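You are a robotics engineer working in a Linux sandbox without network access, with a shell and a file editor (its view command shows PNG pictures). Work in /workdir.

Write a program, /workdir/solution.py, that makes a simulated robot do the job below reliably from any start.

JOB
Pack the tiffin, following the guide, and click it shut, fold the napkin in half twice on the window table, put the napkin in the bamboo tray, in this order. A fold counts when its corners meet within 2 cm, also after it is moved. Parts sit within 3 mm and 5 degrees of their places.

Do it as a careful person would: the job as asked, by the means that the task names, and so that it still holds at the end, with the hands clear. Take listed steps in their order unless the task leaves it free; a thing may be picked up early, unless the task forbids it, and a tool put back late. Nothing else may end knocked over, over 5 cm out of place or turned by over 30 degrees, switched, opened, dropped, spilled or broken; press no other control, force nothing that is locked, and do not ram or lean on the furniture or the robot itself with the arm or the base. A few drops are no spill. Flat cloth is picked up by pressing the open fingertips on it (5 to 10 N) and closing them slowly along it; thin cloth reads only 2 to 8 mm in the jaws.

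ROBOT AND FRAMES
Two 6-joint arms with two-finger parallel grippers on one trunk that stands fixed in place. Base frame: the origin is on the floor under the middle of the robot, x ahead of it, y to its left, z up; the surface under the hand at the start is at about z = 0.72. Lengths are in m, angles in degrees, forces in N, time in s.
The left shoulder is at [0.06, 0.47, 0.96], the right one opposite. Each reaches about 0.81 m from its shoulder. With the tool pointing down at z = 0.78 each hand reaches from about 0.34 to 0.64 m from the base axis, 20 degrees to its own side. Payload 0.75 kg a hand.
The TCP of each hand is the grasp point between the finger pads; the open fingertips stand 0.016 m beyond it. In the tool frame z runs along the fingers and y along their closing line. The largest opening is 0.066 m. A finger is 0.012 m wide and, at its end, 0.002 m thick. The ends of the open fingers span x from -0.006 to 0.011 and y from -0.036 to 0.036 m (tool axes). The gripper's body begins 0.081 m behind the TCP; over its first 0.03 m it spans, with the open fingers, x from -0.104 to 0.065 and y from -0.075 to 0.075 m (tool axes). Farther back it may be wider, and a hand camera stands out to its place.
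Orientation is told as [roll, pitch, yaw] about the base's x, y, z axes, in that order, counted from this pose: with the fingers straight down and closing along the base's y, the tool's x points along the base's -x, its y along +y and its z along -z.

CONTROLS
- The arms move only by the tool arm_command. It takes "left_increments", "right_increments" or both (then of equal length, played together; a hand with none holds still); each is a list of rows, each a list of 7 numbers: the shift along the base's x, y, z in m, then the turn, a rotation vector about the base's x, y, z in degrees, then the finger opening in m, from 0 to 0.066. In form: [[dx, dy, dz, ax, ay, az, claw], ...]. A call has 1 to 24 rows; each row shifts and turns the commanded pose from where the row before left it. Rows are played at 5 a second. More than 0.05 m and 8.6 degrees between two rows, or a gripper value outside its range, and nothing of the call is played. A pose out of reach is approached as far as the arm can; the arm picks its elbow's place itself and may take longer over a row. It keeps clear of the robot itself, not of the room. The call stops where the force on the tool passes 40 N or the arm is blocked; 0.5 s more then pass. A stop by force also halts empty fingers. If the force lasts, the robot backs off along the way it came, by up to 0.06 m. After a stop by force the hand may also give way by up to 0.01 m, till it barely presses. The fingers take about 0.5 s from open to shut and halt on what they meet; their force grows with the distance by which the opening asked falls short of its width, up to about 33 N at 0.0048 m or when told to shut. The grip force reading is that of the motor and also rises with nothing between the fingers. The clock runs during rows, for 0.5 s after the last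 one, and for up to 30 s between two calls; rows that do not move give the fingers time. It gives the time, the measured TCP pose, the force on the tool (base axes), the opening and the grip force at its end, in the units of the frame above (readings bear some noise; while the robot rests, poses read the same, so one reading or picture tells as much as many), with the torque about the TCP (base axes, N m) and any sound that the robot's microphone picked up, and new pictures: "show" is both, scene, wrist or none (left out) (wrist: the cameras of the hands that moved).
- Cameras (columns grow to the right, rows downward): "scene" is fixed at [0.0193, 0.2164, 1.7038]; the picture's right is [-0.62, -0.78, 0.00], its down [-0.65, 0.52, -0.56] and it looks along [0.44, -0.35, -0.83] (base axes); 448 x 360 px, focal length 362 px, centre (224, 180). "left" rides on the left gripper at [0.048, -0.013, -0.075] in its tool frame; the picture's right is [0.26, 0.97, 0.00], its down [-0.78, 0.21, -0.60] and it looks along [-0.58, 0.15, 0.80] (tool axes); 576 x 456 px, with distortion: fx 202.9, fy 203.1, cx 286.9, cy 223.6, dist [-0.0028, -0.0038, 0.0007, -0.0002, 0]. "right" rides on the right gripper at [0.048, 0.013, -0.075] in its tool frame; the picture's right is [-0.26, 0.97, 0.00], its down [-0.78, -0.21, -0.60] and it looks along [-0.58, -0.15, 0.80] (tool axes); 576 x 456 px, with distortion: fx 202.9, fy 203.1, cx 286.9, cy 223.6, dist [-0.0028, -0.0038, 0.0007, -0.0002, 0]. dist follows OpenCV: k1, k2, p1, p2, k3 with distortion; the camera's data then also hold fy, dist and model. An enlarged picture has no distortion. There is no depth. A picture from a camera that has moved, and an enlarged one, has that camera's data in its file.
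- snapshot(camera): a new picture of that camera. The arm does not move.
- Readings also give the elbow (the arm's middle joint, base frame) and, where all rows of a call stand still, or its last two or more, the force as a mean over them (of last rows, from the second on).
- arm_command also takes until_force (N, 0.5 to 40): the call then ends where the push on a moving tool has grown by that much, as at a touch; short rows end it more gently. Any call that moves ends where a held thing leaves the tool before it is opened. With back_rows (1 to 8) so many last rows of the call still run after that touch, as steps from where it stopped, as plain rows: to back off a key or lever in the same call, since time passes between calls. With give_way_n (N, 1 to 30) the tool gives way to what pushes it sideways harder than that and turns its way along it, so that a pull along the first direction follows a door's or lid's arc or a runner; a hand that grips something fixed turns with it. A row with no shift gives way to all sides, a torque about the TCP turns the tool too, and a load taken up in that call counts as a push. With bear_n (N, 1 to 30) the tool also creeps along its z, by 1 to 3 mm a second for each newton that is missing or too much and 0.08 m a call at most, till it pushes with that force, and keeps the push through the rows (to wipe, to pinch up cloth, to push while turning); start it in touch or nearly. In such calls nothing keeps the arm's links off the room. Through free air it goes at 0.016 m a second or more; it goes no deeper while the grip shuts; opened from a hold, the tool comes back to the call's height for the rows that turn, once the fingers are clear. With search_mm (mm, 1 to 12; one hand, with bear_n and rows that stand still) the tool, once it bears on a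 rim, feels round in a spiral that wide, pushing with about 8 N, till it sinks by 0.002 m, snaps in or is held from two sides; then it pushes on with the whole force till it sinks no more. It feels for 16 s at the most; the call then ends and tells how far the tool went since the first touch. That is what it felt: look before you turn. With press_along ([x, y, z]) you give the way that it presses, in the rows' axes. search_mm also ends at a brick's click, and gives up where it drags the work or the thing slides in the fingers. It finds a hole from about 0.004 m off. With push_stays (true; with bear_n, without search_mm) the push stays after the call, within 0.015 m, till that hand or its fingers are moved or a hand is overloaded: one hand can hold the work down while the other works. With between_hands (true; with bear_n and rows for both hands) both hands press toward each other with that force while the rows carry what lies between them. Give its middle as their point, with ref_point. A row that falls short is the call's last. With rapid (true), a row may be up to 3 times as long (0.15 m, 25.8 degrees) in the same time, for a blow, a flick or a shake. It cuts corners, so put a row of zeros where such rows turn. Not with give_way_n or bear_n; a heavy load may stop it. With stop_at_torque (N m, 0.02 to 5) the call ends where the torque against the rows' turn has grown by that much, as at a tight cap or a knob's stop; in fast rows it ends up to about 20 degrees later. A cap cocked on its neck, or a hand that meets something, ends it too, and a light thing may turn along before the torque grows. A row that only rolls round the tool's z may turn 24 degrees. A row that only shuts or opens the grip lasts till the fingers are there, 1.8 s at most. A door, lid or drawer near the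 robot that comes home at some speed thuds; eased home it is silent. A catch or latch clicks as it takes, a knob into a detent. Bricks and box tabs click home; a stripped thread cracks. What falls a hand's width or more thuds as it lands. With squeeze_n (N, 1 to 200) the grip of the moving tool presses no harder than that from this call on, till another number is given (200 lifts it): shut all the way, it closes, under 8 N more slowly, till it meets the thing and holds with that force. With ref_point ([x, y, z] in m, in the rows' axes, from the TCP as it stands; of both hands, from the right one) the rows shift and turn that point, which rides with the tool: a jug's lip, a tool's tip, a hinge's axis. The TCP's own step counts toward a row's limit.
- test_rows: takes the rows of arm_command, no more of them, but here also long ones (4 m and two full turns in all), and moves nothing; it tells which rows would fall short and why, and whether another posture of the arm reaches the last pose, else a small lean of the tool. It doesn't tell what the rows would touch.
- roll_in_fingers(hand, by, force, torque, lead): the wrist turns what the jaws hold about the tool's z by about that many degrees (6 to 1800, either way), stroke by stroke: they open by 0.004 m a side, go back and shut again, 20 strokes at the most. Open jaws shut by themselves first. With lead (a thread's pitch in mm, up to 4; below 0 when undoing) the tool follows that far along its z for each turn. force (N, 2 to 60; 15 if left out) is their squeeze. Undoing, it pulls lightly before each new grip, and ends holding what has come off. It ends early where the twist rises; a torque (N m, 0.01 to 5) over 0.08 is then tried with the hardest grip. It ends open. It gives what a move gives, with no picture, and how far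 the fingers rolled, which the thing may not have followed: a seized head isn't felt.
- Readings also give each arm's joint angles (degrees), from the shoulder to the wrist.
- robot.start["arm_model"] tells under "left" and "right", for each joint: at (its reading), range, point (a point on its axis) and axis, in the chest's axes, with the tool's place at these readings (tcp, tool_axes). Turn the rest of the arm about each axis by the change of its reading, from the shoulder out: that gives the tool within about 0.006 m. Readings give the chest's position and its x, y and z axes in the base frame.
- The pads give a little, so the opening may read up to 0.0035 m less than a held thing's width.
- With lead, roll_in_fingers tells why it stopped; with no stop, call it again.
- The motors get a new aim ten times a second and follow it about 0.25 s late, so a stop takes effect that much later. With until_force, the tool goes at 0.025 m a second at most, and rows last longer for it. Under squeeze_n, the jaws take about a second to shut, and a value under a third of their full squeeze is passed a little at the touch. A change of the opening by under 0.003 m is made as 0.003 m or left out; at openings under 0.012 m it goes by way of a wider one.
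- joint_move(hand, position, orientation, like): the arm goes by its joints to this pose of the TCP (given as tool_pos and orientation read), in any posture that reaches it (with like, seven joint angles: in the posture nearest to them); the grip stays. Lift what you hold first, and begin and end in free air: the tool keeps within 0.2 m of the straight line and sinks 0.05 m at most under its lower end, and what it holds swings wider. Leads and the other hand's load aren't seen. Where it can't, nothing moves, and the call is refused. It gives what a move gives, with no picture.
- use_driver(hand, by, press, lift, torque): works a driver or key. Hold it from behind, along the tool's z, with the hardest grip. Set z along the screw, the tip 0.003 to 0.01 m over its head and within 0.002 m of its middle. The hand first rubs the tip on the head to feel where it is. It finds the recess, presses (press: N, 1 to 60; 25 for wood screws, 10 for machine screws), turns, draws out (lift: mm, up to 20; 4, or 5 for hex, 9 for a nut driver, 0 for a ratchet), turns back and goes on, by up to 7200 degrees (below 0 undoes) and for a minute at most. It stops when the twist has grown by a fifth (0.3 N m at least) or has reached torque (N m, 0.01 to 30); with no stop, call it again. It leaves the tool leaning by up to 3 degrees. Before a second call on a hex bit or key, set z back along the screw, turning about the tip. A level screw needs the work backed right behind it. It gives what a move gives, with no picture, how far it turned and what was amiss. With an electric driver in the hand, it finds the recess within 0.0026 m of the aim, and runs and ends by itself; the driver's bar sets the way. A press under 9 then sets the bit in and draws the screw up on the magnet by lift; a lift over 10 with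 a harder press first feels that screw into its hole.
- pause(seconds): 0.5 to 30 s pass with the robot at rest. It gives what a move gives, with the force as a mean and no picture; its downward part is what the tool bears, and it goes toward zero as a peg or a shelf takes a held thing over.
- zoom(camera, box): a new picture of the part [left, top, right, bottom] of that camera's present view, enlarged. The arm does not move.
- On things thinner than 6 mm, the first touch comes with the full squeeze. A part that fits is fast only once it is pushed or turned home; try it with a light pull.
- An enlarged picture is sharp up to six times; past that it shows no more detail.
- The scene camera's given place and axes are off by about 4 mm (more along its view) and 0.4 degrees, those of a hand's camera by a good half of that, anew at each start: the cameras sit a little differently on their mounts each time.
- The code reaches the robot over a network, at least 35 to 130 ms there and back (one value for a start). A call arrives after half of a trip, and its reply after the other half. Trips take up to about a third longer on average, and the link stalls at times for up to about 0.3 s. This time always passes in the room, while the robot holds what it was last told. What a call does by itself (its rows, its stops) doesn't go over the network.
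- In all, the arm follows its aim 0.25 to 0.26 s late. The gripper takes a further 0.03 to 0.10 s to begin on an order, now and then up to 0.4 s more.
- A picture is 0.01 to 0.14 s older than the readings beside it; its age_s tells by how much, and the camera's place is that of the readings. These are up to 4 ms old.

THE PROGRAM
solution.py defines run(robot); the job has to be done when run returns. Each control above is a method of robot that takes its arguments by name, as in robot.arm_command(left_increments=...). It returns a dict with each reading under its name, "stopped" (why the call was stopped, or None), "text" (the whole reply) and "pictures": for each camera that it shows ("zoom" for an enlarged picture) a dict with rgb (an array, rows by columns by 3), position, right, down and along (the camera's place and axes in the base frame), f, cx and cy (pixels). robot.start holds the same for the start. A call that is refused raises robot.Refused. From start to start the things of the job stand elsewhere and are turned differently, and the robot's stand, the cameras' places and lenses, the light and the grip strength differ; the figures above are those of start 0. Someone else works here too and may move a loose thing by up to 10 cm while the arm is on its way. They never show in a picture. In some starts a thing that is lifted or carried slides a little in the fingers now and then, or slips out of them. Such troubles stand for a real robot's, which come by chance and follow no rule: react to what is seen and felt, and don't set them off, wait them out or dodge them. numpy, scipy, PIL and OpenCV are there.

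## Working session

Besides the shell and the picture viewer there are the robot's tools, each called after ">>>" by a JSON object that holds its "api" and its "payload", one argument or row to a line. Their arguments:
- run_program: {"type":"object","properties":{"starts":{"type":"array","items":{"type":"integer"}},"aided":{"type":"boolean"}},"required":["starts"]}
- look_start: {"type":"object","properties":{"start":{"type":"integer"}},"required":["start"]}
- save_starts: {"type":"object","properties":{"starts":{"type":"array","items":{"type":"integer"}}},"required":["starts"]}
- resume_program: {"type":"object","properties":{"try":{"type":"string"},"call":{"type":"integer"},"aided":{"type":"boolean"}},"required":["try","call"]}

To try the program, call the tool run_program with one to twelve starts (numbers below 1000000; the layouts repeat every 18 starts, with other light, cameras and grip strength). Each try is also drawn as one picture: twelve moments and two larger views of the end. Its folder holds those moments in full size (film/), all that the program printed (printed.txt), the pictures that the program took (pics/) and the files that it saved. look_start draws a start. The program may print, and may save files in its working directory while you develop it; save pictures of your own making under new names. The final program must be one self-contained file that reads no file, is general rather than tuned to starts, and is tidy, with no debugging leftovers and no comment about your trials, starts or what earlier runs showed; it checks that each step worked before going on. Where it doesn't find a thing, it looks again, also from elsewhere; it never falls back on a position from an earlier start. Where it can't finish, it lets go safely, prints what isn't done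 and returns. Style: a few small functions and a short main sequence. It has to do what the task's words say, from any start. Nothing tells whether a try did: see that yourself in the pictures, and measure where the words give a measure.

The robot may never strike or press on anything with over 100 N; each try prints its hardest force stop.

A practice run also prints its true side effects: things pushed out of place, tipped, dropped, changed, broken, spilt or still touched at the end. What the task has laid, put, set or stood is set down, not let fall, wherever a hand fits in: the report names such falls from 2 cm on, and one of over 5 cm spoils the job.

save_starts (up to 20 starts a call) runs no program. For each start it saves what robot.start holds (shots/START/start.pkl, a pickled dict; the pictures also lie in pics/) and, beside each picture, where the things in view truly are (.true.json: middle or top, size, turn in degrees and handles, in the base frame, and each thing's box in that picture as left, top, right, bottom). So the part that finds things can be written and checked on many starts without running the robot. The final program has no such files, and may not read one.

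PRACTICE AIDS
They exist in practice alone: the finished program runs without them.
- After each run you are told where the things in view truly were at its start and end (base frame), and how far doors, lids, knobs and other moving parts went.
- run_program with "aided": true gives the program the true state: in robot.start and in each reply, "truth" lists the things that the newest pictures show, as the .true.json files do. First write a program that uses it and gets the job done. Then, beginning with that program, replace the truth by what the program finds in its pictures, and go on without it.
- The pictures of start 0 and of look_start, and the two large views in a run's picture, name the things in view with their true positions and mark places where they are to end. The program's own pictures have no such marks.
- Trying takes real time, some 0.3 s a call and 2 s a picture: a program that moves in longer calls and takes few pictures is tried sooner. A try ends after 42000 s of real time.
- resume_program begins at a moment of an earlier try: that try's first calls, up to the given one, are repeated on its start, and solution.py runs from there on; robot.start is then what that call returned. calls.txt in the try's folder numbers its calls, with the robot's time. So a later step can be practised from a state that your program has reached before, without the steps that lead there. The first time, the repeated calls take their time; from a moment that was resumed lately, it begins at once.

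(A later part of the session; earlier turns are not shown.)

View /workdir/v/a.png

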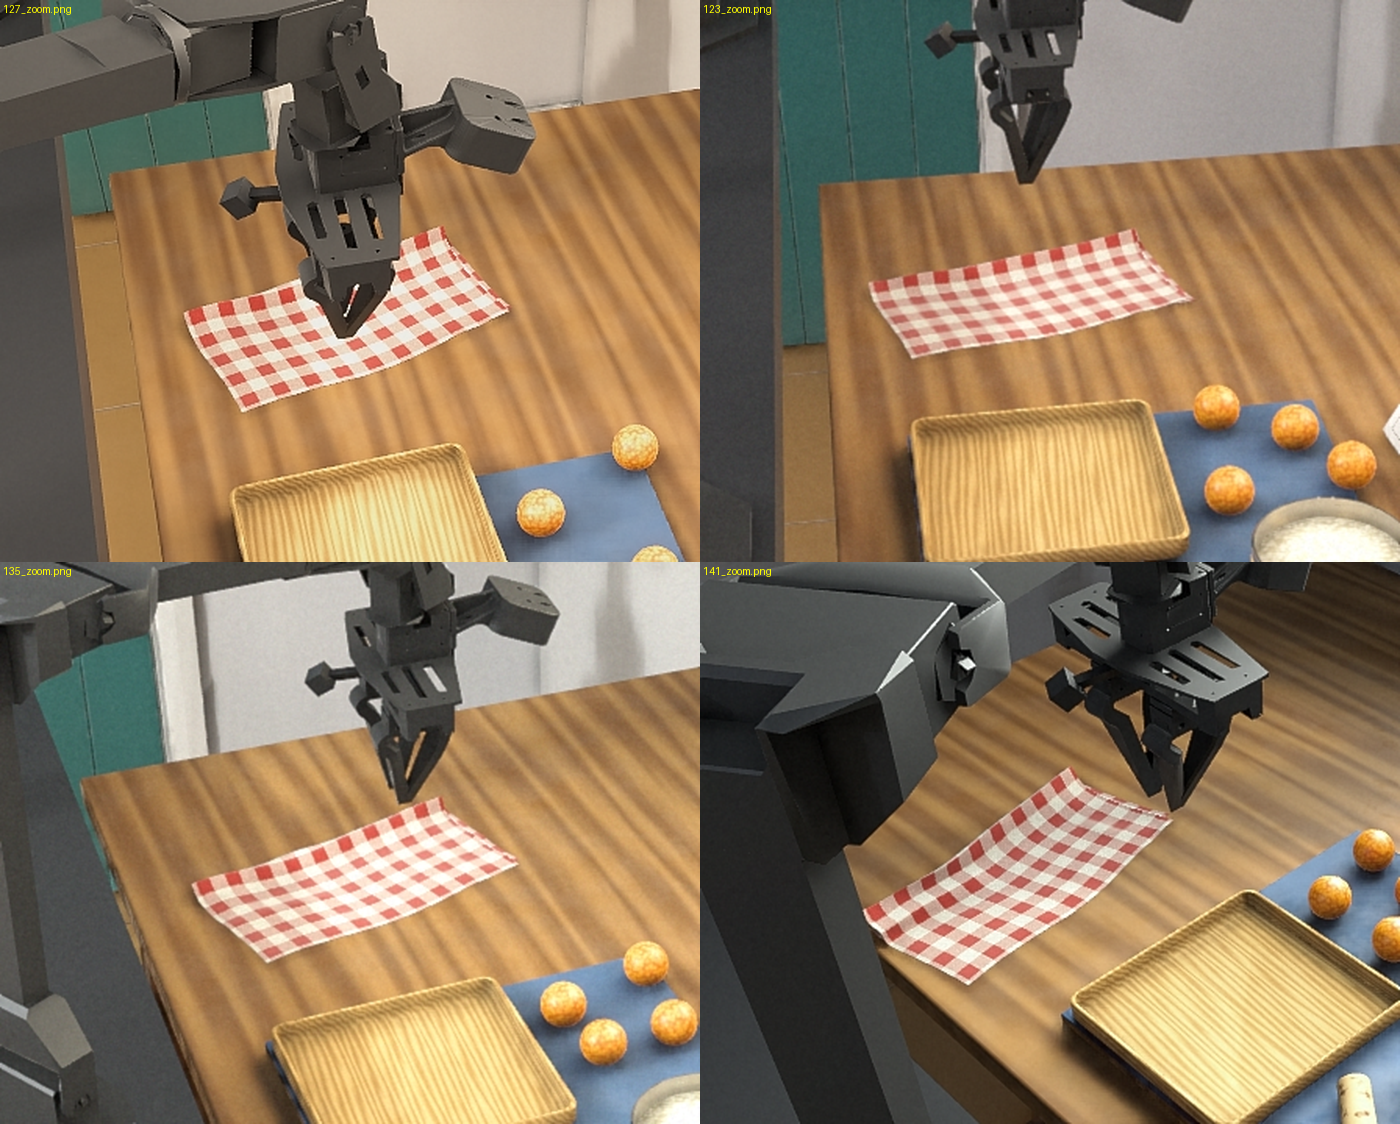

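```bash
cd /workdir; grep -h '!!' runs/*/printed.txt | sed 's/t=[0-9.]*//' | sed 's/[0-9]\+\.\?[0-9]*/N/g' | sort | uniq -c | sort -rn | cut -c1-420 | head -20; grep -h 'out of reach' runs/*/printed.txt | head -3; sed -n '/^def carry\|^def to_tray\|^def stow/,$p' old/70_napkin_A.py | head -60; cat t8.py | head -60
```

```text
    282   !!  ['stops so far: N, the hardest at N N']
      5   !!  ['stops so far: N, the hardest at N N', 'stopped in row N (left hand): the force on the tool passed its limit at N N (the readings are from after the stop); the commanded pose is now the measured one']
      5   !!  ["left joints allow a turn about the tool's z of: [N, -N]", "right joints allow a turn about the tool's z of: [N, -N]"]
      4   !!  ['stopped in row N (left hand): the held thing left the tool; the commanded pose is now the measured one']
      4   !!  ["right hand out of reach, approached as far as the arm can: row N (row N: the arm would meet the robot's body; short by N m and N degrees)", "left joints allow a turn about the tool's z of: [N, -N]", "right joints allow a turn about the tool's z of: [N, N]"]
      3   !!  ['stops so far: N, the hardest at N N', 'stopped in row N (right hand): the force on the tool passed its limit at N N (the readings are from after the stop); the commanded pose is now the measured one']
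      3   !!  ['right hand out of reach, approached as far as the arm can: row N (row N: the arm is stretched; short by N m and N degrees)']
      3   !!  ["left hand out of reach, approached as far as the arm can: row N (row N: the arm would meet the robot's body; short by N m and N degrees)"]
      2   !!  ['stopped in row N (right hand): the held thing left the tool; the commanded pose is now the measured one']
      2   !!  ['right hand out of reach, approached as far as the arm can: row N (row N: joint N at its end (N is at the shoulder); short by N m and N degrees)']
      2   !!  ['left hand out of reach, approached as far as the arm can: row N (row N: the arm would meet the other arm; short by N m and N degrees)']
      2   !!  ['left hand out of reach, approached as far as the arm can: row N (row N: joint N at its end (N is at the shoulder); short by N m and N degrees)']
      2   !!  ["right joints allow a turn about the tool's z of: [N, -N]"]
      2   !!  ["left joints allow a turn about the tool's z of: [N, -N]", "right joints allow a turn about the tool's z of: [N, N]"]
      1   !!  ["left joints allow a turn about the tool's z of: [N, -N]"]
  !! t=123.6 ["right hand out of reach, approached as far as the arm can: row 3 (row 3: the arm would meet the robot's body; short by 0.019 m and 1.0 degrees)", "left joints allow a turn about the tool's z of: [300.0, -50.0]", "right joints allow a turn about the tool's z of: [20.0, 0.0]"]
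  !! t=124.4 ["right hand out of reach, approached as far as the arm can: row 1 (row 1: the arm would meet the robot's body; short by 0.018 m and 1.0 degrees)", "left joints allow a turn about the tool's z of: [270.0, -40.0]", "right joints allow a turn about the tool's z of: [20.0, 0.0]"]
  !! t=125.3 ["right hand out of reach, approached as far as the arm can: row 1 (row 1: the arm would meet the robot's body; short by 0.018 m and 1.0 degrees)", "left joints allow a turn about the tool's z of: [260.0, -30.0]", "right joints allow a turn about the tool's z of: [20.0, 0.0]"]
def carry_to_tray(arm, box, tray):
    """Pinch the folded napkin at its last crease and draw it into the tray."""
    middle, sides, angle = box
    inward, depth = -heading(angle), 0.048

    def pose(arm, tip, angle=angle):
        return arm.reaching(tip, angle + np.pi / 2, angle + np.pi / 2)

    guess = middle - inward * sides[0] / 2
    arm.opening = depth + BARE
    settle({arm: pose(arm, guess + inward * depth / 2 + 0.04 * heading(angle + np.pi / 2) + 0.1 * UP)}, 0.01)
    middle, sides, _ = Cloth([look(arm)], middle).box()
    print("quarter", middle, sides)
    pinch({arm: middle - inward * sides[0] / 2}, inward, pose, depth)
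    ahead, hanging = heading(tray[2]), sides[0] - depth
    near = at(tray, TRAY_FLOOR) - ahead * sides[0] / 2
    sweep({arm: [pose(arm, arm.tip + 0.03 * inward + 0.06 * UP), pose(arm, arm.tip + 0.04 * inward + 0.15 * UP)]})
    DEBUG("lifted")
    sweep({arm: [pose(arm, near + along * ahead + height * UP, tray[2]) for along, height in ((0.0, 0.15), (0.0, hanging + 0.03))]})
    DEBUG("over tray")
    sweep({arm: [pose(arm, near + along * ahead + height * UP, tray[2]) for along, height in ((0.02, hanging - 0.005), (hanging - 0.01, 0.025))]}, 0.012)
    settle({arm: pose(arm, near + hanging * ahead + 0.016 * UP, tray[2])})
    DEBUG("in tray")
    lay_off([arm], -ahead)
def napkin_hooks(d):
    L,R=d.L,d.R; d.n=0
    def dbg(tag):
        r=d.scene(P(.4,.02,.76),.22); cv2.imwrite('z_%02d_%s.png'%(d.n,tag.split()[0]),r['pictures']['zoom']['rgb'][...,::-1]); d.n+=1
        if tag[:6]=='survey' and len(tag)>8: tag='survey'
        c=corners(d); m=lambda v:(v*1e3).round().astype(int).tolist()
        print(tag,m(c),'L',m(L.tip),L.width,'R',m(R.tip),R.width)
        pairs=[(i,j) for i in range(4) for j in range(i) if np.linalg.norm(c[i]-c[j])<.06]
        if pairs and tag in('let go','smoothed','survey'): print('   ERR',tag,[((i,j),m(c[i]-c[j]),round(1e3*np.linalg.norm(c[i]-c[j]))) for i,j in pairs])
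    def log(tag,hands,inward): print('  ',tag,[((a.tip*1e3).round().astype(int).tolist(),round(float(np.degrees(a.rot[:,2]@inward)),1),a.width) for a in hands])
    def corner(arm,p):
        if p is not None:
            c=np.array([mine(d,k) for k in corners(d) if k[2]<.73]); print('   corner',arm.side,(p*1e3).round()[:2],'off',((p-c[np.linalg.norm(c-p,axis=1).argmin()])*1e3).round()[:2])
    globals().update(DEBUG=dbg,LOG=log,CORNER=corner,nap=lambda *a:None)
def napkin_steps(d,steps):
    L,R=d.L,d.R; edge=d.board[0]-.22; napkin_hooks(d)
    box=survey(L,R,edge)
    if 1 in steps:
        c=near_corners(L,R,box); limit=max(NEAREST,edge+.015); x=min(p[0] for p in c.values())
        if x<limit+.008 or gap(c[R],R.shoulder)>.58:
            slide_napkin(L,box[0],P(limit+.03-x,-c[R][1],0)); box=survey(L,R,edge)
        first_fold(L,R,box,edge); box=survey(L,R,edge); print('CALL fold1 done',R.reply['t'])
    if 2 in steps: second_fold(L,R,box,edge); box=survey(L,R,edge); print('CALL fold2 done',R.reply['t'])
def run(robot):
    d=Dev(robot); L,R=d.L,d.R; hook(d)
    v=int(round(d.true('bamboo tray')[0]['centre'][1]*1e3))
    top=v in (-292,-265)
    globals().update(dict(BARE=-.010,DEPTH1=.044,DEPTH2=.066) if top else dict(BARE=.010,DEPTH1=.028,DEPTH2=.048)); print('VARIANT top',top)
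    try:
        L.move(P(.3,.2,.95)); d.calib(); R.move(P(.3,-.45,.95),hand_pose(0)); calibL(d)
        napkin_steps(d,[1,2])
    finally: d.save()
```

```bash
cd /workdir; python3 - <<'E'
s=open('src/20_arm.py').read()
a=s.index('def play(rows'); b=s.index('def sweep(')
s=s[:a]+'''def play(rows, **options):
    """Play the rows of one arm, or of both at once; "short" tells after which row an arm fell short."""
    arms = list(rows)
    for first in range(0, len(rows[arms[0]]), 24):
        increments = {f"{arm.side}_increments": rows[arm][first:first + 24] for arm in arms}
        reply = arms[0].robot.arm_command(**increments, **options)
        short = re.search(r"out of reach.*?row (\\d+)", reply["text"])
        reply["short"] = short and first + int(short[1])
        if reply["stopped"] or short:
            break
    for arm in arms:
        arm.read(reply)
    return reply


def follow(poses, **options):
    """Take one arm, or both in step, through closely spaced poses."""
    plans = {}
    for arm, way in poses.items():
        path = arm.trace(way)
        if path is None:
            raise Trouble(f"the {arm.side} arm cannot reach {np.round(way[-1][0], 3)}")
        plans[arm] = arm.rows(path)
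    reply = play({arm: rows for arm, (rows, _) in plans.items()}, **options)
    for arm, (_, aim) in plans.items():
        arm.lead = np.clip(aim - arm.q, -1.3 * arm.FRICTION, 1.3 * arm.FRICTION) * (not reply["stopped"] and not reply["short"])
    if reply["short"] and reply["short"] < len(way) and not reply["stopped"]:
        return follow({arm: way[reply["short"]:] for arm, way in poses.items()}, **options)
    return reply


'''+s[b:]
open('src/20_arm.py','w').write(s)
s=open('src/10_head.py').read().replace('import cv2\n','import re\n\nimport cv2\n'); open('src/10_head.py','w').write(s)
s=open('src/70_napkin.py').read()
a=s.index('def survey(')
s=s[:a].replace('''BARE = 0.010                   # how far outside the cloth the shoving finger starts
NEAREST = 0.250                # the robot's body keeps the fingers from a cloth's edge nearer than this
''','')+'''def survey(arm, guess):
    """The napkin's middle, its two sides and its turn, from two views of one hand."""
    arm.opening = OPEN
    for _ in range(3):
        views, side = [], np.sign(arm.shoulder[1])
        for yaw in (0.0, side * np.pi / 2):
            spot = arm.shoulder + limited(at(guess - 0.03 * heading(yaw) - arm.shoulder, 0), 0.56)
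            arm.move(*arm.reaching(at(spot, TABLE_Z + 0.22), yaw))
            views.append(look(arm))
        box = Cloth(views, guess, 0.33).box()
        DEBUG("survey", box)
        if gap(box[0], guess) < 0.08:
            break
        guess = box[0]
    return box


def slide_napkin(arm, middle, shift):
    """Press the open fingertips on the napkin and draw it along the table."""
    arm.opening = OPEN
    pos, rot = arm.reaching(middle + 0.08 * unit(shift) + 0.02 * UP, wrap(bearing(shift), np.pi))
    arm.move(pos + 0.06 * UP, rot)
    arm.move(pos, rot, within=0.004)
    count = int(np.linalg.norm(shift) / 0.008) + 1
    play({arm: [[0] * 6 + [OPEN]] * 8 + [[*shift / count, 0, 0, 0, OPEN]] * count}, bear_n=3, press_along=[0, 0, -1])
    settle({arm: (arm.pos + 0.08 * UP, arm.rot)}, 0.01)


def pinch(spots, pose, ahead, tilts=(0.0, 0.0)):
    """Press the open fingertips on the cloth, shut them slowly along `ahead`, and lift a little.

    The finger that lies that way is kept lower by the two tilts, first and last.
    """
    for height in (0.035, 0.014):
        settle({arm: pose(arm, spot + height * UP) for arm, spot in spots.items()}, height / 8)
    DEBUG("above")
    press, axis = dict(bear_n=9, press_along=[0, 0, -1]), np.cross(UP, ahead)
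    for _ in range(4):
        play({arm: [[0] * 6 + [arm.opening]] * 8 for arm in spots}, **press)
        rows = {}
        for arm in spots:
            angles = np.r_[0, np.interp(np.linspace(0, 1, 11) ** 2, (0, 1), tilts) + arm.rot[:, 2] @ ahead]
            places = [-turn(a * axis) @ arm.rot @ TIP for a in angles]
            rows[arm] = np.c_[np.diff(places, axis=0), np.outer(np.degrees(np.diff(angles)), axis),
                              np.linspace(arm.opening, 0, 11)].tolist() + [[0] * 7] * 3
        stopped = play(rows, **press)["stopped"]
        for arm in spots:
            arm.opening = arm.width if stopped and arm.width > 0.008 else 0.0
        if not stopped:
            break
    DEBUG("shut")
    settle({arm: (arm.pos + 0.02 * UP, arm.rot) for arm in spots}, 0.006)
    DEBUG("pinched")


def lay_down(poses, end, ahead, hanging):
    """Draw hanging cloth out flat with the held edge leading; let go of it at `end`.

    poses(point) gives the poses of the holding hands round a point.
    """
    def through(places, step):
        ways = [poses(end + along * ahead + height * UP) for along, height in places]
        sweep({arm: [way[arm] for way in ways] for arm in hands}, step)

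    hands = list(poses(end))
    through([(-hanging - 0.015, hanging - 0.005), (-0.03, 0.022)], 0.012)
    settle(poses(end + 0.012 * UP), 0.004)
    DEBUG("down")
    for arm in hands:
        arm.opening = 0.02
    play({arm: [[0] * 6 + [w] for w in (0.005, 0.01, 0.015, 0.02)] for arm in hands})
    through([(0.025, 0.014), (0.025, 0.09)], 0.01)
    DEBUG("left")


def edge_middle(cloth, guess, inward):
    """The middle of a whole side of the napkin, between its two corners."""
    along = np.cross(UP, inward)
    corners = [cloth.corner(guess + sign * along * NAPKIN / 2, inward, -sign * along) for sign in (1, -1)]
    DEBUG("corners", corners)
    if any(corner is None for corner in corners):
        raise Trouble("a corner of the napkin is not in sight")
    return cloth.edge(np.mean(corners, 0), inward)


def fold(left, right, box, pose, opening, insets, crease, angle):
    """Pinch both ends of the middle line, let the halves hang together, and draw them out flat.

    pose(arm, tip, angle) is a hand's pose while the jaws close along that bearing. The fold's crease
    ends with its middle at `crease`, the napkin trailing behind it against the bearing `angle`.
    """
    (middle, sides, first), signs = box, {left: 1, right: -1}
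    across = heading(first + np.pi / 2)
    guesses = {arm: middle + sign * sides[1] / 2 * across for arm, sign in signs.items()}
    left.opening = right.opening = opening
    for height in (0.2, 0.11):
        settle({arm: pose(arm, guesses[arm] + height * UP, first) for arm in signs}, height / 8)
    spots = {arm: edge_middle(Cloth([look(arm)], guesses[arm], 0.2), guesses[arm], -sign * across) - sign * inset * across
             for (arm, sign), inset in zip(signs.items(), insets)}
    pinch(spots, lambda arm, tip: pose(arm, tip, first), heading(first))
    span, hanging = gap(left.tip, right.tip) - 0.003, (NAPKIN - opening) / 2
    ahead, last = heading(angle), wrap(angle, np.pi)

    def poses(middle, angle=last):
        return {arm: pose(arm, middle + sign * span / 2 * heading(angle + np.pi / 2), angle) for arm, sign in signs.items()}

    start, end, high = at(left.tip + right.tip, 2 * TABLE_Z) / 2, crease - 0.016 * ahead, (hanging + 0.03) * UP
    begin = end - (hanging + 0.035) * ahead
    ways = [poses(start + 0.06 * UP, first)]
    ways += [poses(start + (begin - start) * k + high, first + (last - first) * k) for k in np.linspace(0, 1, 6)]
    sweep({arm: [way[arm] for way in ways] for arm in signs})
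    DEBUG("hang")
    lay_down(poses, end, ahead, hanging)
    return crease - NAPKIN / 4 * ahead


def first_fold(left, right, box, table_edge):
    def pose(arm, tip, angle):
        return arm.reaching(tip, angle + np.pi / 2, angle + np.pi / 2 if tip[2] < TABLE_Z + 0.04 else None)

    return fold(left, right, box, pose, 0.04, (0.014, 0.014), at((max(0.39, table_edge + 0.15), 0.09), TABLE_Z), np.radians(105))


def second_fold(left, right, box):
    def pose(arm, tip, angle):
        quarter = np.pi / 2 if arm is left else -np.pi / 2
        return arm.reaching(tip, angle + quarter, angle - quarter, 0.26)

    return fold(left, right, box, pose, OPENING2, INSETS2, at((0.44, -0.015), TABLE_Z), 0.0)


def carry_to_tray(arm, box, tray):
    """Pinch the folded napkin at its last crease and draw it into the tray."""
    (middle, sides, angle), depth, bare = box, 0.04, 0.012

    def pose(arm, tip, angle=angle):
        return arm.reaching(tip, angle + np.pi / 2, angle + np.pi / 2)

    arm.opening = depth + bare
    spot = middle + (sides[0] / 2 + (bare - depth) / 2) * heading(angle)
    settle({arm: pose(arm, spot + 0.08 * UP)}, 0.01)
    pinch({arm: spot}, pose, heading(angle), np.radians([2, 4]))
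    ahead, hanging = heading(tray[2]), NAPKIN / 2 - depth
    end = at(tray, TRAY_FLOOR) + (NAPKIN / 4 - 0.025) * ahead
    high = at(end - (hanging + 0.02) * ahead, TRAY_FLOOR + hanging + 0.05)
    sweep({arm: [pose(arm, arm.tip - 0.03 * ahead + 0.06 * UP), pose(arm, at(arm.tip - 0.06 * ahead, high[2])), pose(arm, high, tray[2])]})
    DEBUG("over tray")
    lay_down(lambda tip: {arm: pose(arm, tip, tray[2])}, end, ahead, hanging)
'''
open('src/70_napkin.py','w').write(s)
E
cat > t_naph.py <<'E'
DRY=bool(os.environ.get('DRY'))
def napkin_hooks(d):
    L,R=d.L,d.R; d.n=0; m=lambda v:(np.array(v)*1e3).round().astype(int).tolist()
    def dbg(tag,*a):
        if DRY: return
        if tag=='survey':
            print('survey',m(a[0][0][:2]),m(a[0][1]),round(float(np.degrees(a[0][2]))),'true',m(mine(d,d.true('napkin')[0]['centre'])[:2])); return
        if tag=='corners':
            c=np.array([mine(d,k) for k in corners(d)]); print('   corners',[None if p is None else m((p-c[np.linalg.norm(c-p,axis=1).argmin()])[:2]) if np.linalg.norm(c-p,axis=1).min()<.04 else ('at',m(p[:2])) for p in a[0]]); return
        if tag=='shut': print('   shut',m(L.tip),L.width,m(R.tip),R.width); return
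        r=d.scene(P(.4,-.08,.76),.24); cv2.imwrite('z_%02d_%s.png'%(d.n,tag.split()[0]),r['pictures']['zoom']['rgb'][...,::-1]); d.n+=1
        if not d.true('napkin'): return
        c=corners(d); pairs=[(i,j) for i in range(4) for j in range(i) if np.linalg.norm(c[i]-c[j])<.07]
        if tag=='pinched': print('   pinched',L.width,R.width)
        elif tag!='above': print(tag,'t=%.0f'%R.reply['t'],{'%d%d'%(i,j):round(1e3*np.linalg.norm(c[i]-c[j])) for i,j in pairs},m(c) if tag=='left' else '',d.true('napkin')[0]['top_z'] if tag=='left' else '')
    globals().update(DEBUG=dbg,nap=lambda *a:None)
    if DRY:
        d.boxes=[(P(.4,.07,.72),P(.26,.26,0),.1),(P(.405,.03,.72),P(.26,.13,0),.25),(P(.375,-.015,.72),P(.13,.13,0),0.)]
        class Fake:
            def __init__(s,*a): pass
            def box(s): return d.boxes.pop(0)
        globals().update(Cloth=Fake,edge_middle=lambda c,g,i:g)
def napkin_steps(d,steps):
    L,R=d.L,d.R; edge=d.board[0]-.22; napkin_hooks(d); mid=P(edge+.2,.1,TABLE_Z)
    park=lambda A:A.move(*A.reaching(P(.33,np.sign(A.shoulder[1])*.3,.95),np.sign(A.shoulder[1])*.5))
    if 1 in steps:
        box=survey(L,mid)
        if gap(box[0]+.115*heading(box[2]-np.pi/2),R.shoulder)>.58 or box[0][0]<.33:
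            mid=P(max(.39,edge+.17),.07,TABLE_Z); slide_napkin(L,box[0],mid-box[0]); box=survey(L,mid)
        first_fold(L,R,box,edge); park(R); print('CALL fold1 done',R.reply['t'])
    if 2 in steps:
        box=survey(L,P(.41,.03,TABLE_Z)); second_fold(L,R,box); park(L); print('CALL fold2 done',L.reply['t'])
    if 3 in steps:
        box=survey(R,P(.375,-.015,TABLE_Z)); t=d.true('bamboo tray')[0]; tray=at(mine(d,t['centre']),D(t['yaw']+90)); carry_to_tray(R,box,tray); park(R); DEBUG('end')
E
cat > t11.py <<'E'
OPENING2,INSETS2=.046,(.018,.03)
def run(robot):
    d=Dev(robot); L,R=d.L,d.R; hook(d)
    try:
        L.move(P(.3,.2,.95)); d.calib(); R.move(P(.3,-.45,.95),hand_pose(0)); calibL(d)
        napkin_steps(d,[1,2,3])
    finally: d.log=d.log[-1:]; d.save()
E
sed -i "s/s.board,n,e=calibrate(R,V,b,\[.02,.02,.05\]); print('calib',np.degrees(R.offsets),R.mount\*1e3,n,e)/s.board,n,e=calibrate(R,V,b,[.02,.02,.05]); print('calib',n,round(e,2))/; s/print('calibL',np.degrees(L.offsets),L.mount\*1e3,n,e)/print('calibL',n,round(e,2))/" t_common.py
cat t_common.py t_naph.py t11.py > t.py; ./build.sh t.py; for s in 3 4; do DRY=1 python3 dry.py $s 2>&1 | tail -8; done
```

```text
calib 562 0.14
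calibL 64 0.55
CALL fold1 done 76.2
CALL fold2 done 111.60000000000001
dry ok 152.20000000000005 59
calib 548 0.19
calibL 110 0.39
CALL fold1 done 76.00000000000001
CALL fold2 done 111.40000000000002
dry ok 151.80000000000004 59
```

>>> {"api": "run_program", "payload": {
  "starts": [5,3,10,14],
  "aided": true
}}

```text
start 5: the program crashed; ended at 156 s after 93 calls; force stops 0; side effects: none; picture: runs/034_start5/film.png
truly, at the start (base frame, m): yellow rice tin middle [0.549, -0.444, 0.752], turned -105.0 degrees; roti roll middle [0.294, -0.465, 0.739], turned 0.0 degrees; roti roll middle [0.353, -0.445, 0.739], turned -95.0 degrees; roti roll middle [0.414, -0.465, 0.739], turned 0.0 degrees; laddoo sweet middle [0.514, -0.217, 0.747], turned 164.0 degrees; laddoo sweet middle [0.501, -0.33, 0.747], turned -90.0 degrees; laddoo sweet middle [0.569, -0.255, 0.747], turned -90.0 degrees; laddoo sweet middle [0.599, -0.312, 0.747], turned -76.0 degrees; red tiffin tin middle [0.335, -0.602, 0.752], turned -90.0 degrees; green tiffin tin middle [0.42, -0.728, 0.755], turned -90.0 degrees; tiffin lid middle [0.52, -0.615, 0.744], turned -90.0 degrees; napkin middle [0.371, 0.098, 0.72], its own corners [[0.254, 0.249, 0.721], [0.221, -0.009, 0.721], [0.481, -0.046, 0.721], [0.514, 0.212, 0.722]], 100% lying open; window table top [0.605, -0.45, 0.72], turned -90.0 degrees; tray top [0.367, -0.292, 0.733], turned -90.0 degrees; bamboo tray middle [0.367, -0.292, 0.739], turned -90.0 degrees; blue board middle [0.435, -0.49, 0.724], turned -90.0 degrees
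truly, at the end (base frame, m): yellow rice tin middle [0.549, -0.444, 0.752], turned -105.0 degrees; roti roll middle [0.294, -0.465, 0.739], turned 0.0 degrees; roti roll middle [0.353, -0.445, 0.739], turned -95.0 degrees; roti roll middle [0.414, -0.465, 0.739], turned 0.0 degrees; laddoo sweet middle [0.514, -0.217, 0.747], turned 164.0 degrees; laddoo sweet middle [0.501, -0.33, 0.747], turned -90.0 degrees; laddoo sweet middle [0.569, -0.255, 0.747], turned -90.0 degrees; laddoo sweet middle [0.599, -0.312, 0.747], turned -76.0 degrees; red tiffin tin middle [0.335, -0.602, 0.752], turned -90.0 degrees; green tiffin tin middle [0.42, -0.728, 0.755], turned -90.0 degrees; tiffin lid middle [0.52, -0.615, 0.744], turned -90.0 degrees; napkin middle [0.358, 0.011, 0.729], its own corners [[0.358, 0.051, 0.721], [0.273, 0.018, 0.721], [0.306, -0.084, 0.721], [0.318, -0.09, 0.721]], 35% lying open; window table top [0.605, -0.45, 0.72], turned -90.0 degrees; tray top [0.367, -0.292, 0.733], turned -90.0 degrees; bamboo tray middle [0.367, -0.292, 0.739], turned -90.0 degrees
calib 250 0.28
calibL 175 0.37
survey [376, 102] [270, 266] -8 true [380, 97]
   corners [[-12, 5], [-8, 4]]
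   corners [[3, 0], [-3, 1]]
  !! t=68.6 ['stopped in row 10 (right hand): the held thing left the tool; the commanded pose is now the measured one']
   shut [391, 214, 722] 0.0018 [364, -9, 720] 0.0016
   pinched 0.0018 0.0016
hang t=83 {'21': 14, '30': 26}  
down t=89 {'21': 45, '30': 5}  
left t=94 {'21': 43, '30': 5} [[545, 17, 722], [289, -23, 721], [305, -63, 721], [549, 20, 722]] 0.735
CALL fold1 done 97.1
survey [409, 40] [264, 141] 18 true [412, 39]
   corners [('at', [509, 145]), ('at', [259, 68])]
   corners [[0, 2], [1, 3]]
   shut [395, 86, 724] 0.0019 [435, 6, 722] 0.0022
   pinched 0.0019 0.0019
hang t=136 {'32': 24}  
down t=141 {'32': 15}  
left t=145 {'32': 13} [[358, 51, 721], [273, 18, 721], [306, -84, 721], [318, -90, 721]] 0.76
CALL fold2 done 148.7
survey [360, 7] [162, 209] 3 true [367, 11]
Traceback (most recent call last):
  File "solution.py", line 893, in run
    napkin_steps(d,[1,2,3])
    ~~~~~~~~~~~~^^^^^^^^^^^
  File "solution.py", line 887, in napkin_steps
    box=survey(R,P(.375,-.015,TABLE_Z)); t=d.true('bamboo tray')[0]; tray=at(mine(d,t['centre']),D(t['yaw']+90)); carry_to_tray(R,box,tray); park(R); DEBUG('end')
                                                                                                                  ~~~~~~~~~~~~~^^^^^^^^^^^^
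  File "solution.py", line 779, in carry_to_tray
    settle({arm: pose(arm, spot + 0.08 * UP)}, 0.01)
    ~~~~~~^^^^^^^^^^^^^^^^^^^^^^^^^^^^^^^^^^^^^^^^^^
  File "solution.py", line 257, in settle
    sweep({arm: [goal] for arm, goal in goals.items()})
    ~~~~~^^^^^^^^^^^^^^^^^^^^^^^^^^^^^^^^^^^^^^^^^^^^^^
  File "solution.py", line 251, in sweep
    return follow(poses)
  File "solution.py", line 232, in follow
    raise Trouble(f"the {arm.side} arm cannot reach {np.round(way[-1][0], 3)}")
<run_path>.Trouble: the right arm cannot reach [0.427 0.012 0.816]

start 3: the program ran to its end; ended at 207 s after 130 calls; force stops 0; side effects: none; picture: runs/034_start3/film.png
truly, at the start (base frame, m): yellow rice tin middle [0.53, -0.465, 0.752], turned -90.0 degrees; roti roll middle [0.294, -0.465, 0.739], turned 0.0 degrees; roti roll middle [0.354, -0.465, 0.739], turned 0.0 degrees; roti roll middle [0.426, -0.442, 0.739], turned 148.0 degrees; laddoo sweet middle [0.501, -0.255, 0.747], turned -90.0 degrees; laddoo sweet middle [0.501, -0.33, 0.747], turned -90.0 degrees; laddoo sweet middle [0.593, -0.206, 0.747], turned 36.0 degrees; laddoo sweet middle [0.569, -0.33, 0.747], turned -90.0 degrees; red tiffin tin middle [0.335, -0.602, 0.752], turned -90.0 degrees; green tiffin tin middle [0.42, -0.728, 0.755], turned -90.0 degrees; tiffin lid middle [0.52, -0.615, 0.744], turned -90.0 degrees; napkin middle [0.433, 0.092, 0.72], its own corners [[0.309, 0.237, 0.721], [0.288, -0.022, 0.721], [0.55, -0.046, 0.721], [0.571, 0.213, 0.722]], 100% lying open; window table top [0.605, -0.45, 0.72], turned -90.0 degrees; tray top [0.367, -0.265, 0.733], turned -88.0 degrees; bamboo tray middle [0.367, -0.265, 0.739], turned -88.0 degrees; blue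 board middle [0.435, -0.49, 0.724], turned -90.0 degrees
truly, at the end (base frame, m): yellow rice tin middle [0.53, -0.465, 0.752], turned -90.0 degrees; roti roll middle [0.294, -0.465, 0.739], turned 0.0 degrees; roti roll middle [0.354, -0.465, 0.739], turned 0.0 degrees; roti roll middle [0.426, -0.442, 0.739], turned 148.0 degrees; laddoo sweet middle [0.501, -0.255, 0.747], turned -90.0 degrees; laddoo sweet middle [0.501, -0.33, 0.747], turned -90.0 degrees; laddoo sweet middle [0.593, -0.206, 0.747], turned 35.0 degrees; laddoo sweet middle [0.569, -0.33, 0.747], turned -90.0 degrees; red tiffin tin middle [0.335, -0.602, 0.752], turned -90.0 degrees; green tiffin tin middle [0.42, -0.728, 0.755], turned -90.0 degrees; tiffin lid middle [0.52, -0.615, 0.744], turned -90.0 degrees; napkin middle [0.348, -0.244, 0.746], its own corners [[0.328, -0.111, 0.721], [0.269, -0.218, 0.721], [0.331, -0.35, 0.734], [0.345, -0.299, 0.734]], 39% lying open; window table top [0.605, -0.45, 0.72], turned -90.0 degrees; tray top [0.367, -0.265, 0.733], turned -88.0 degrees; bamboo tray middle [0.367, -0.265, 0.739], turned -88.0 degrees; blue board middle [0.435, -0.49, 0.724], turned -90.0 degrees
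calib 284 0.24
calibL 119 0.25
survey [436, 96] [271, 265] -6 true [439, 90]
survey [436, 95] [272, 265] -6 true [439, 90]
   corners [[-6, 4], [0, 5]]
   corners [[2, 2], [-2, 1]]
   shut [445, 211, 720] 0.0022 [428, -18, 723] 0.0022
   pinched 0.0022 0.0022
hang t=98 {'21': 6, '30': 9}  
down t=104 {'21': 11, '30': 15}  
left t=108 {'21': 7, '30': 6} [[549, 16, 722], [300, -61, 721], [298, -68, 721], [546, 11, 721]] 0.734
CALL fold1 done 111.9
survey [407, 34] [270, 142] 16 true [407, 32]
   corners [('at', [508, 134]), ('at', [257, 62])]
   corners [[-1, 1], [1, 1]]
   shut [391, 70, 723] 0.0041 [426, -1, 725] 0.0085
   pinched 0.0022 0.0081
hang t=147 {'10': 57, '20': 70, '21': 32, '30': 66, '31': 55, '32': 31}  
down t=151 {'10': 25, '20': 41, '21': 32, '30': 35, '31': 29, '32': 6}  
left t=156 {'10': 22, '20': 37, '21': 36, '30': 35, '31': 34, '32': 2} [[326, -26, 721], [307, -30, 731], [319, -62, 721], [319, -60, 721]] 0.746
CALL fold2 done 159.2
survey [392, -7] [151, 145] -15 true [388, -1]
   shut [334, 295, 967] 0.0204 [454, -18, 724] 0.0019
   pinched 0.0204 0.0019
over tray t=193 {'32': 45}  
down t=198 {'32': 48}  
left t=202 {'32': 53} [[328, -111, 721], [269, -218, 721], [331, -350, 734], [345, -299, 734]] 0.777
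end t=207 {'32': 53}

start 10: the program ran to its end; ended at 218 s after 134 calls; force stops 0; side effects: none; picture: runs/034_start10/film.png
truly, at the start (base frame, m): yellow rice tin middle [0.535, -0.452, 0.752], turned -88.0 degrees; roti roll middle [0.299, -0.459, 0.739], turned 2.0 degrees; roti roll middle [0.359, -0.457, 0.739], turned 2.0 degrees; roti roll middle [0.406, -0.439, 0.739], turned 9.0 degrees; laddoo sweet middle [0.5, -0.243, 0.747], turned -88.0 degrees; laddoo sweet middle [0.512, -0.302, 0.747], turned 120.0 degrees; laddoo sweet middle [0.584, -0.214, 0.747], turned -130.0 degrees; laddoo sweet middle [0.574, -0.297, 0.747], turned 79.0 degrees; red tiffin tin middle [0.343, -0.595, 0.752], turned -88.0 degrees; green tiffin tin middle [0.432, -0.718, 0.755], turned -88.0 degrees; tiffin lid middle [0.529, -0.603, 0.744], turned -88.0 degrees; napkin middle [0.437, 0.136, 0.72], its own corners [[0.295, 0.264, 0.721], [0.307, 0.004, 0.721], [0.57, 0.013, 0.721], [0.558, 0.272, 0.722]], 100% lying open; window table top [0.605, -0.45, 0.72], turned -90.0 degrees; tray top [0.367, -0.284, 0.733], turned -88.0 degrees; blue board middle [0.44, -0.48, 0.724], turned -88.0 degrees; bamboo tray middle [0.367, -0.284, 0.739], turned -88.0 degrees
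truly, at the end (base frame, m): yellow rice tin middle [0.535, -0.452, 0.752], turned -88.0 degrees; roti roll middle [0.299, -0.459, 0.739], turned 2.0 degrees; roti roll middle [0.359, -0.457, 0.739], turned 2.0 degrees; roti roll middle [0.406, -0.439, 0.739], turned 9.0 degrees; laddoo sweet middle [0.5, -0.243, 0.747], turned -88.0 degrees; laddoo sweet middle [0.512, -0.302, 0.747], turned 120.0 degrees; laddoo sweet middle [0.584, -0.214, 0.747], turned -130.0 degrees; laddoo sweet middle [0.574, -0.297, 0.747], turned 79.0 degrees; red tiffin tin middle [0.343, -0.595, 0.752], turned -88.0 degrees; green tiffin tin middle [0.432, -0.718, 0.755], turned -88.0 degrees; tiffin lid middle [0.529, -0.603, 0.744], turned -88.0 degrees; napkin middle [0.35, -0.26, 0.748], its own corners [[0.338, -0.168, 0.771], [0.277, -0.167, 0.721], [0.369, -0.346, 0.733], [0.36, -0.322, 0.733]], 34% lying open; window table top [0.605, -0.45, 0.72], turned -90.0 degrees; tray top [0.367, -0.284, 0.733], turned -88.0 degrees; bamboo tray middle [0.367, -0.284, 0.739], turned -88.0 degrees; blue board middle [0.44, -0.48, 0.724], turned -88.0 degrees
calib 279 0.22
calibL 196 0.35
survey [433, 137] [274, 267] 1 true [438, 136]
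survey [406, 101] [275, 267] 3 true [410, 99]
   corners [[-8, 5], [-5, 3]]
   corners [[-5, 2], [-5, 3]]
   shut [396, 216, 725] 0.0024 [411, -12, 724] 0.0022
   pinched 0.0022 0.0022
hang t=100 {'21': 10, '30': 5}  
down t=105 {'21': 17, '30': 15}  
left t=109 {'21': 16, '30': 13} [[558, 46, 722], [314, -45, 721], [316, -61, 721], [559, 33, 722]] 0.744
CALL fold1 done 113.1
survey [413, 45] [277, 144] 18 true [413, 49]
   corners [('at', [511, 153]), ('at', [258, 67])]
   corners [[-8, 0], [-5, 1]]
   shut [393, 86, 728] 0.0031 [429, 14, 725] 0.0022
   pinched 0.0022 0.0022
hang t=149 {'10': 29, '20': 22, '21': 22, '30': 35, '31': 42, '32': 50}  
down t=154 {'10': 18, '20': 9, '21': 19, '30': 62, '31': 65}  
left t=164 {'10': 16, '20': 9, '21': 25, '30': 61, '31': 64, '32': 64} [[327, -59, 721], [321, -44, 721], [328, -68, 721], [385, -40, 720]] 0.749
CALL fold2 done 167.4
survey [394, -10] [145, 139] -9 true [399, -8]
   shut [334, 293, 968] 0.0202 [453, -9, 725] 0.0088
   pinched 0.0202 0.0088
over tray t=203 {'10': 60, '32': 26}  
down t=208 {'32': 27}  
left t=213 {'32': 26} [[338, -168, 771], [277, -167, 721], [369, -346, 733], [360, -322, 733]] 0.783
end t=218 {'32': 26}

start 14: the program crashed; ended at 80 s after 49 calls; force stops 0; side effects: none; picture: runs/034_start14/film.png
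truly, at the start (base frame, m): yellow rice tin middle [0.58, -0.415, 0.752], turned -90.0 degrees; roti roll middle [0.344, -0.415, 0.739], turned 0.0 degrees; roti roll middle [0.401, -0.389, 0.739], turned -39.0 degrees; roti roll middle [0.464, -0.415, 0.739], turned 0.0 degrees; laddoo sweet middle [0.551, -0.205, 0.747], turned -90.0 degrees; laddoo sweet middle [0.551, -0.28, 0.747], turned -90.0 degrees; laddoo sweet middle [0.622, -0.187, 0.747], turned -172.0 degrees; laddoo sweet middle [0.607, -0.252, 0.747], turned 122.0 degrees; red tiffin tin middle [0.385, -0.552, 0.752], turned -90.0 degrees; green tiffin tin middle [0.47, -0.678, 0.755], turned -90.0 degrees; tiffin lid middle [0.57, -0.565, 0.744], turned -90.0 degrees; napkin middle [0.516, 0.141, 0.72], its own corners [[0.357, 0.246, 0.721], [0.407, -0.009, 0.721], [0.666, 0.039, 0.721], [0.615, 0.294, 0.722]], 100% lying open; tray top [0.417, -0.242, 0.733], turned -90.0 degrees; blue board middle [0.485, -0.44, 0.724], turned -90.0 degrees; bamboo tray middle [0.417, -0.242, 0.739], turned -90.0 degrees
truly, at the end (base frame, m): yellow rice tin middle [0.58, -0.415, 0.752], turned -90.0 degrees; roti roll middle [0.344, -0.415, 0.739], turned 0.0 degrees; roti roll middle [0.401, -0.389, 0.739], turned -39.0 degrees; roti roll middle [0.464, -0.415, 0.739], turned 0.0 degrees; laddoo sweet middle [0.551, -0.205, 0.747], turned -90.0 degrees; laddoo sweet middle [0.551, -0.28, 0.747], turned -90.0 degrees; laddoo sweet middle [0.622, -0.187, 0.747], turned -172.0 degrees; laddoo sweet middle [0.607, -0.252, 0.747], turned 122.0 degrees; red tiffin tin middle [0.385, -0.552, 0.752], turned -90.0 degrees; green tiffin tin middle [0.47, -0.678, 0.755], turned -90.0 degrees; tiffin lid middle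 [0.57, -0.565, 0.744], turned -90.0 degrees; napkin middle [0.476, 0.113, 0.72], its own corners [[0.315, 0.216, 0.721], [0.369, -0.038, 0.721], [0.627, 0.013, 0.721], [0.573, 0.267, 0.722]], 100% lying open; tray top [0.417, -0.242, 0.733], turned -90.0 degrees; bamboo tray middle [0.417, -0.242, 0.739], turned -90.0 degrees; blue board middle [0.485, -0.44, 0.724], turned -90.0 degrees
calib 276 0.32
calibL 210 0.26
survey [517, 137] [274, 276] 10 true [522, 140]
survey [482, 114] [283, 266] 11 true [482, 112]
   corners [[-9, 4], [-4, 5]]
   corners [[-1, 4], [3, 4]]
Traceback (most recent call last):
  File "solution.py", line 893, in run
    napkin_steps(d,[1,2,3])
    ~~~~~~~~~~~~^^^^^^^^^^^
  File "solution.py", line 883, in napkin_steps
    first_fold(L,R,box,edge); park(R); print('CALL fold1 done',R.reply['t'])
    ~~~~~~~~~~^^^^^^^^^^^^^^
  File "solution.py", line 759, in first_fold
    return fold(left, right, box, pose, 0.04, (0.014, 0.014), at((max(0.39, table_edge + 0.15), 0.09), TABLE_Z), np.radians(105))
  File "solution.py", line 738, in fold
    pinch(spots, lambda arm, tip: pose(arm, tip, first), heading(first))
    ~~~~~^^^^^^^^^^^^^^^^^^^^^^^^^^^^^^^^^^^^^^^^^^^^^^^^^^^^^^^^^^^^^^^
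  File "solution.py", line 673, in pinch
    settle({arm: pose(arm, spot + height * UP) for arm, spot in spots.items()}, height / 8)
    ~~~~~~^^^^^^^^^^^^^^^^^^^^^^^^^^^^^^^^^^^^^^^^^^^^^^^^^^^^^^^^^^^^^^^^^^^^^^^^^^^^^^^^^
  File "solution.py", line 257, in settle
    sweep({arm: [goal] for arm, goal in goals.items()})
    ~~~~~^^^^^^^^^^^^^^^^^^^^^^^^^^^^^^^^^^^^^^^^^^^^^^
  File "solution.py", line 251, in sweep
    return follow(poses)
  File "solution.py", line 232, in follow
    raise Trouble(f"the {arm.side} arm cannot reach {np.round(way[-1][0], 3)}")
<run_path>.Trouble: the right arm cannot reach [ 0.505 -0.013  0.746]
```

```bash
cd /workdir; ls runs/034_start3/z_*; python3 mont.py 4 450 runs/034_start3/z_*.png
```

```text
runs/034_start3/z_00_above.png
runs/034_start3/z_01_pinched.png
runs/034_start3/z_02_hang.png
runs/034_start3/z_03_down.png
runs/034_start3/z_04_left.png
runs/034_start3/z_05_above.png
runs/034_start3/z_06_pinched.png
runs/034_start3/z_07_hang.png
runs/034_start3/z_08_down.png
runs/034_start3/z_09_left.png
runs/034_start3/z_10_above.png
runs/034_start3/z_11_pinched.png
runs/034_start3/z_12_over.png
runs/034_start3/z_13_down.png
runs/034_start3/z_14_left.png
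runs/034_start3/z_15_end.png
```

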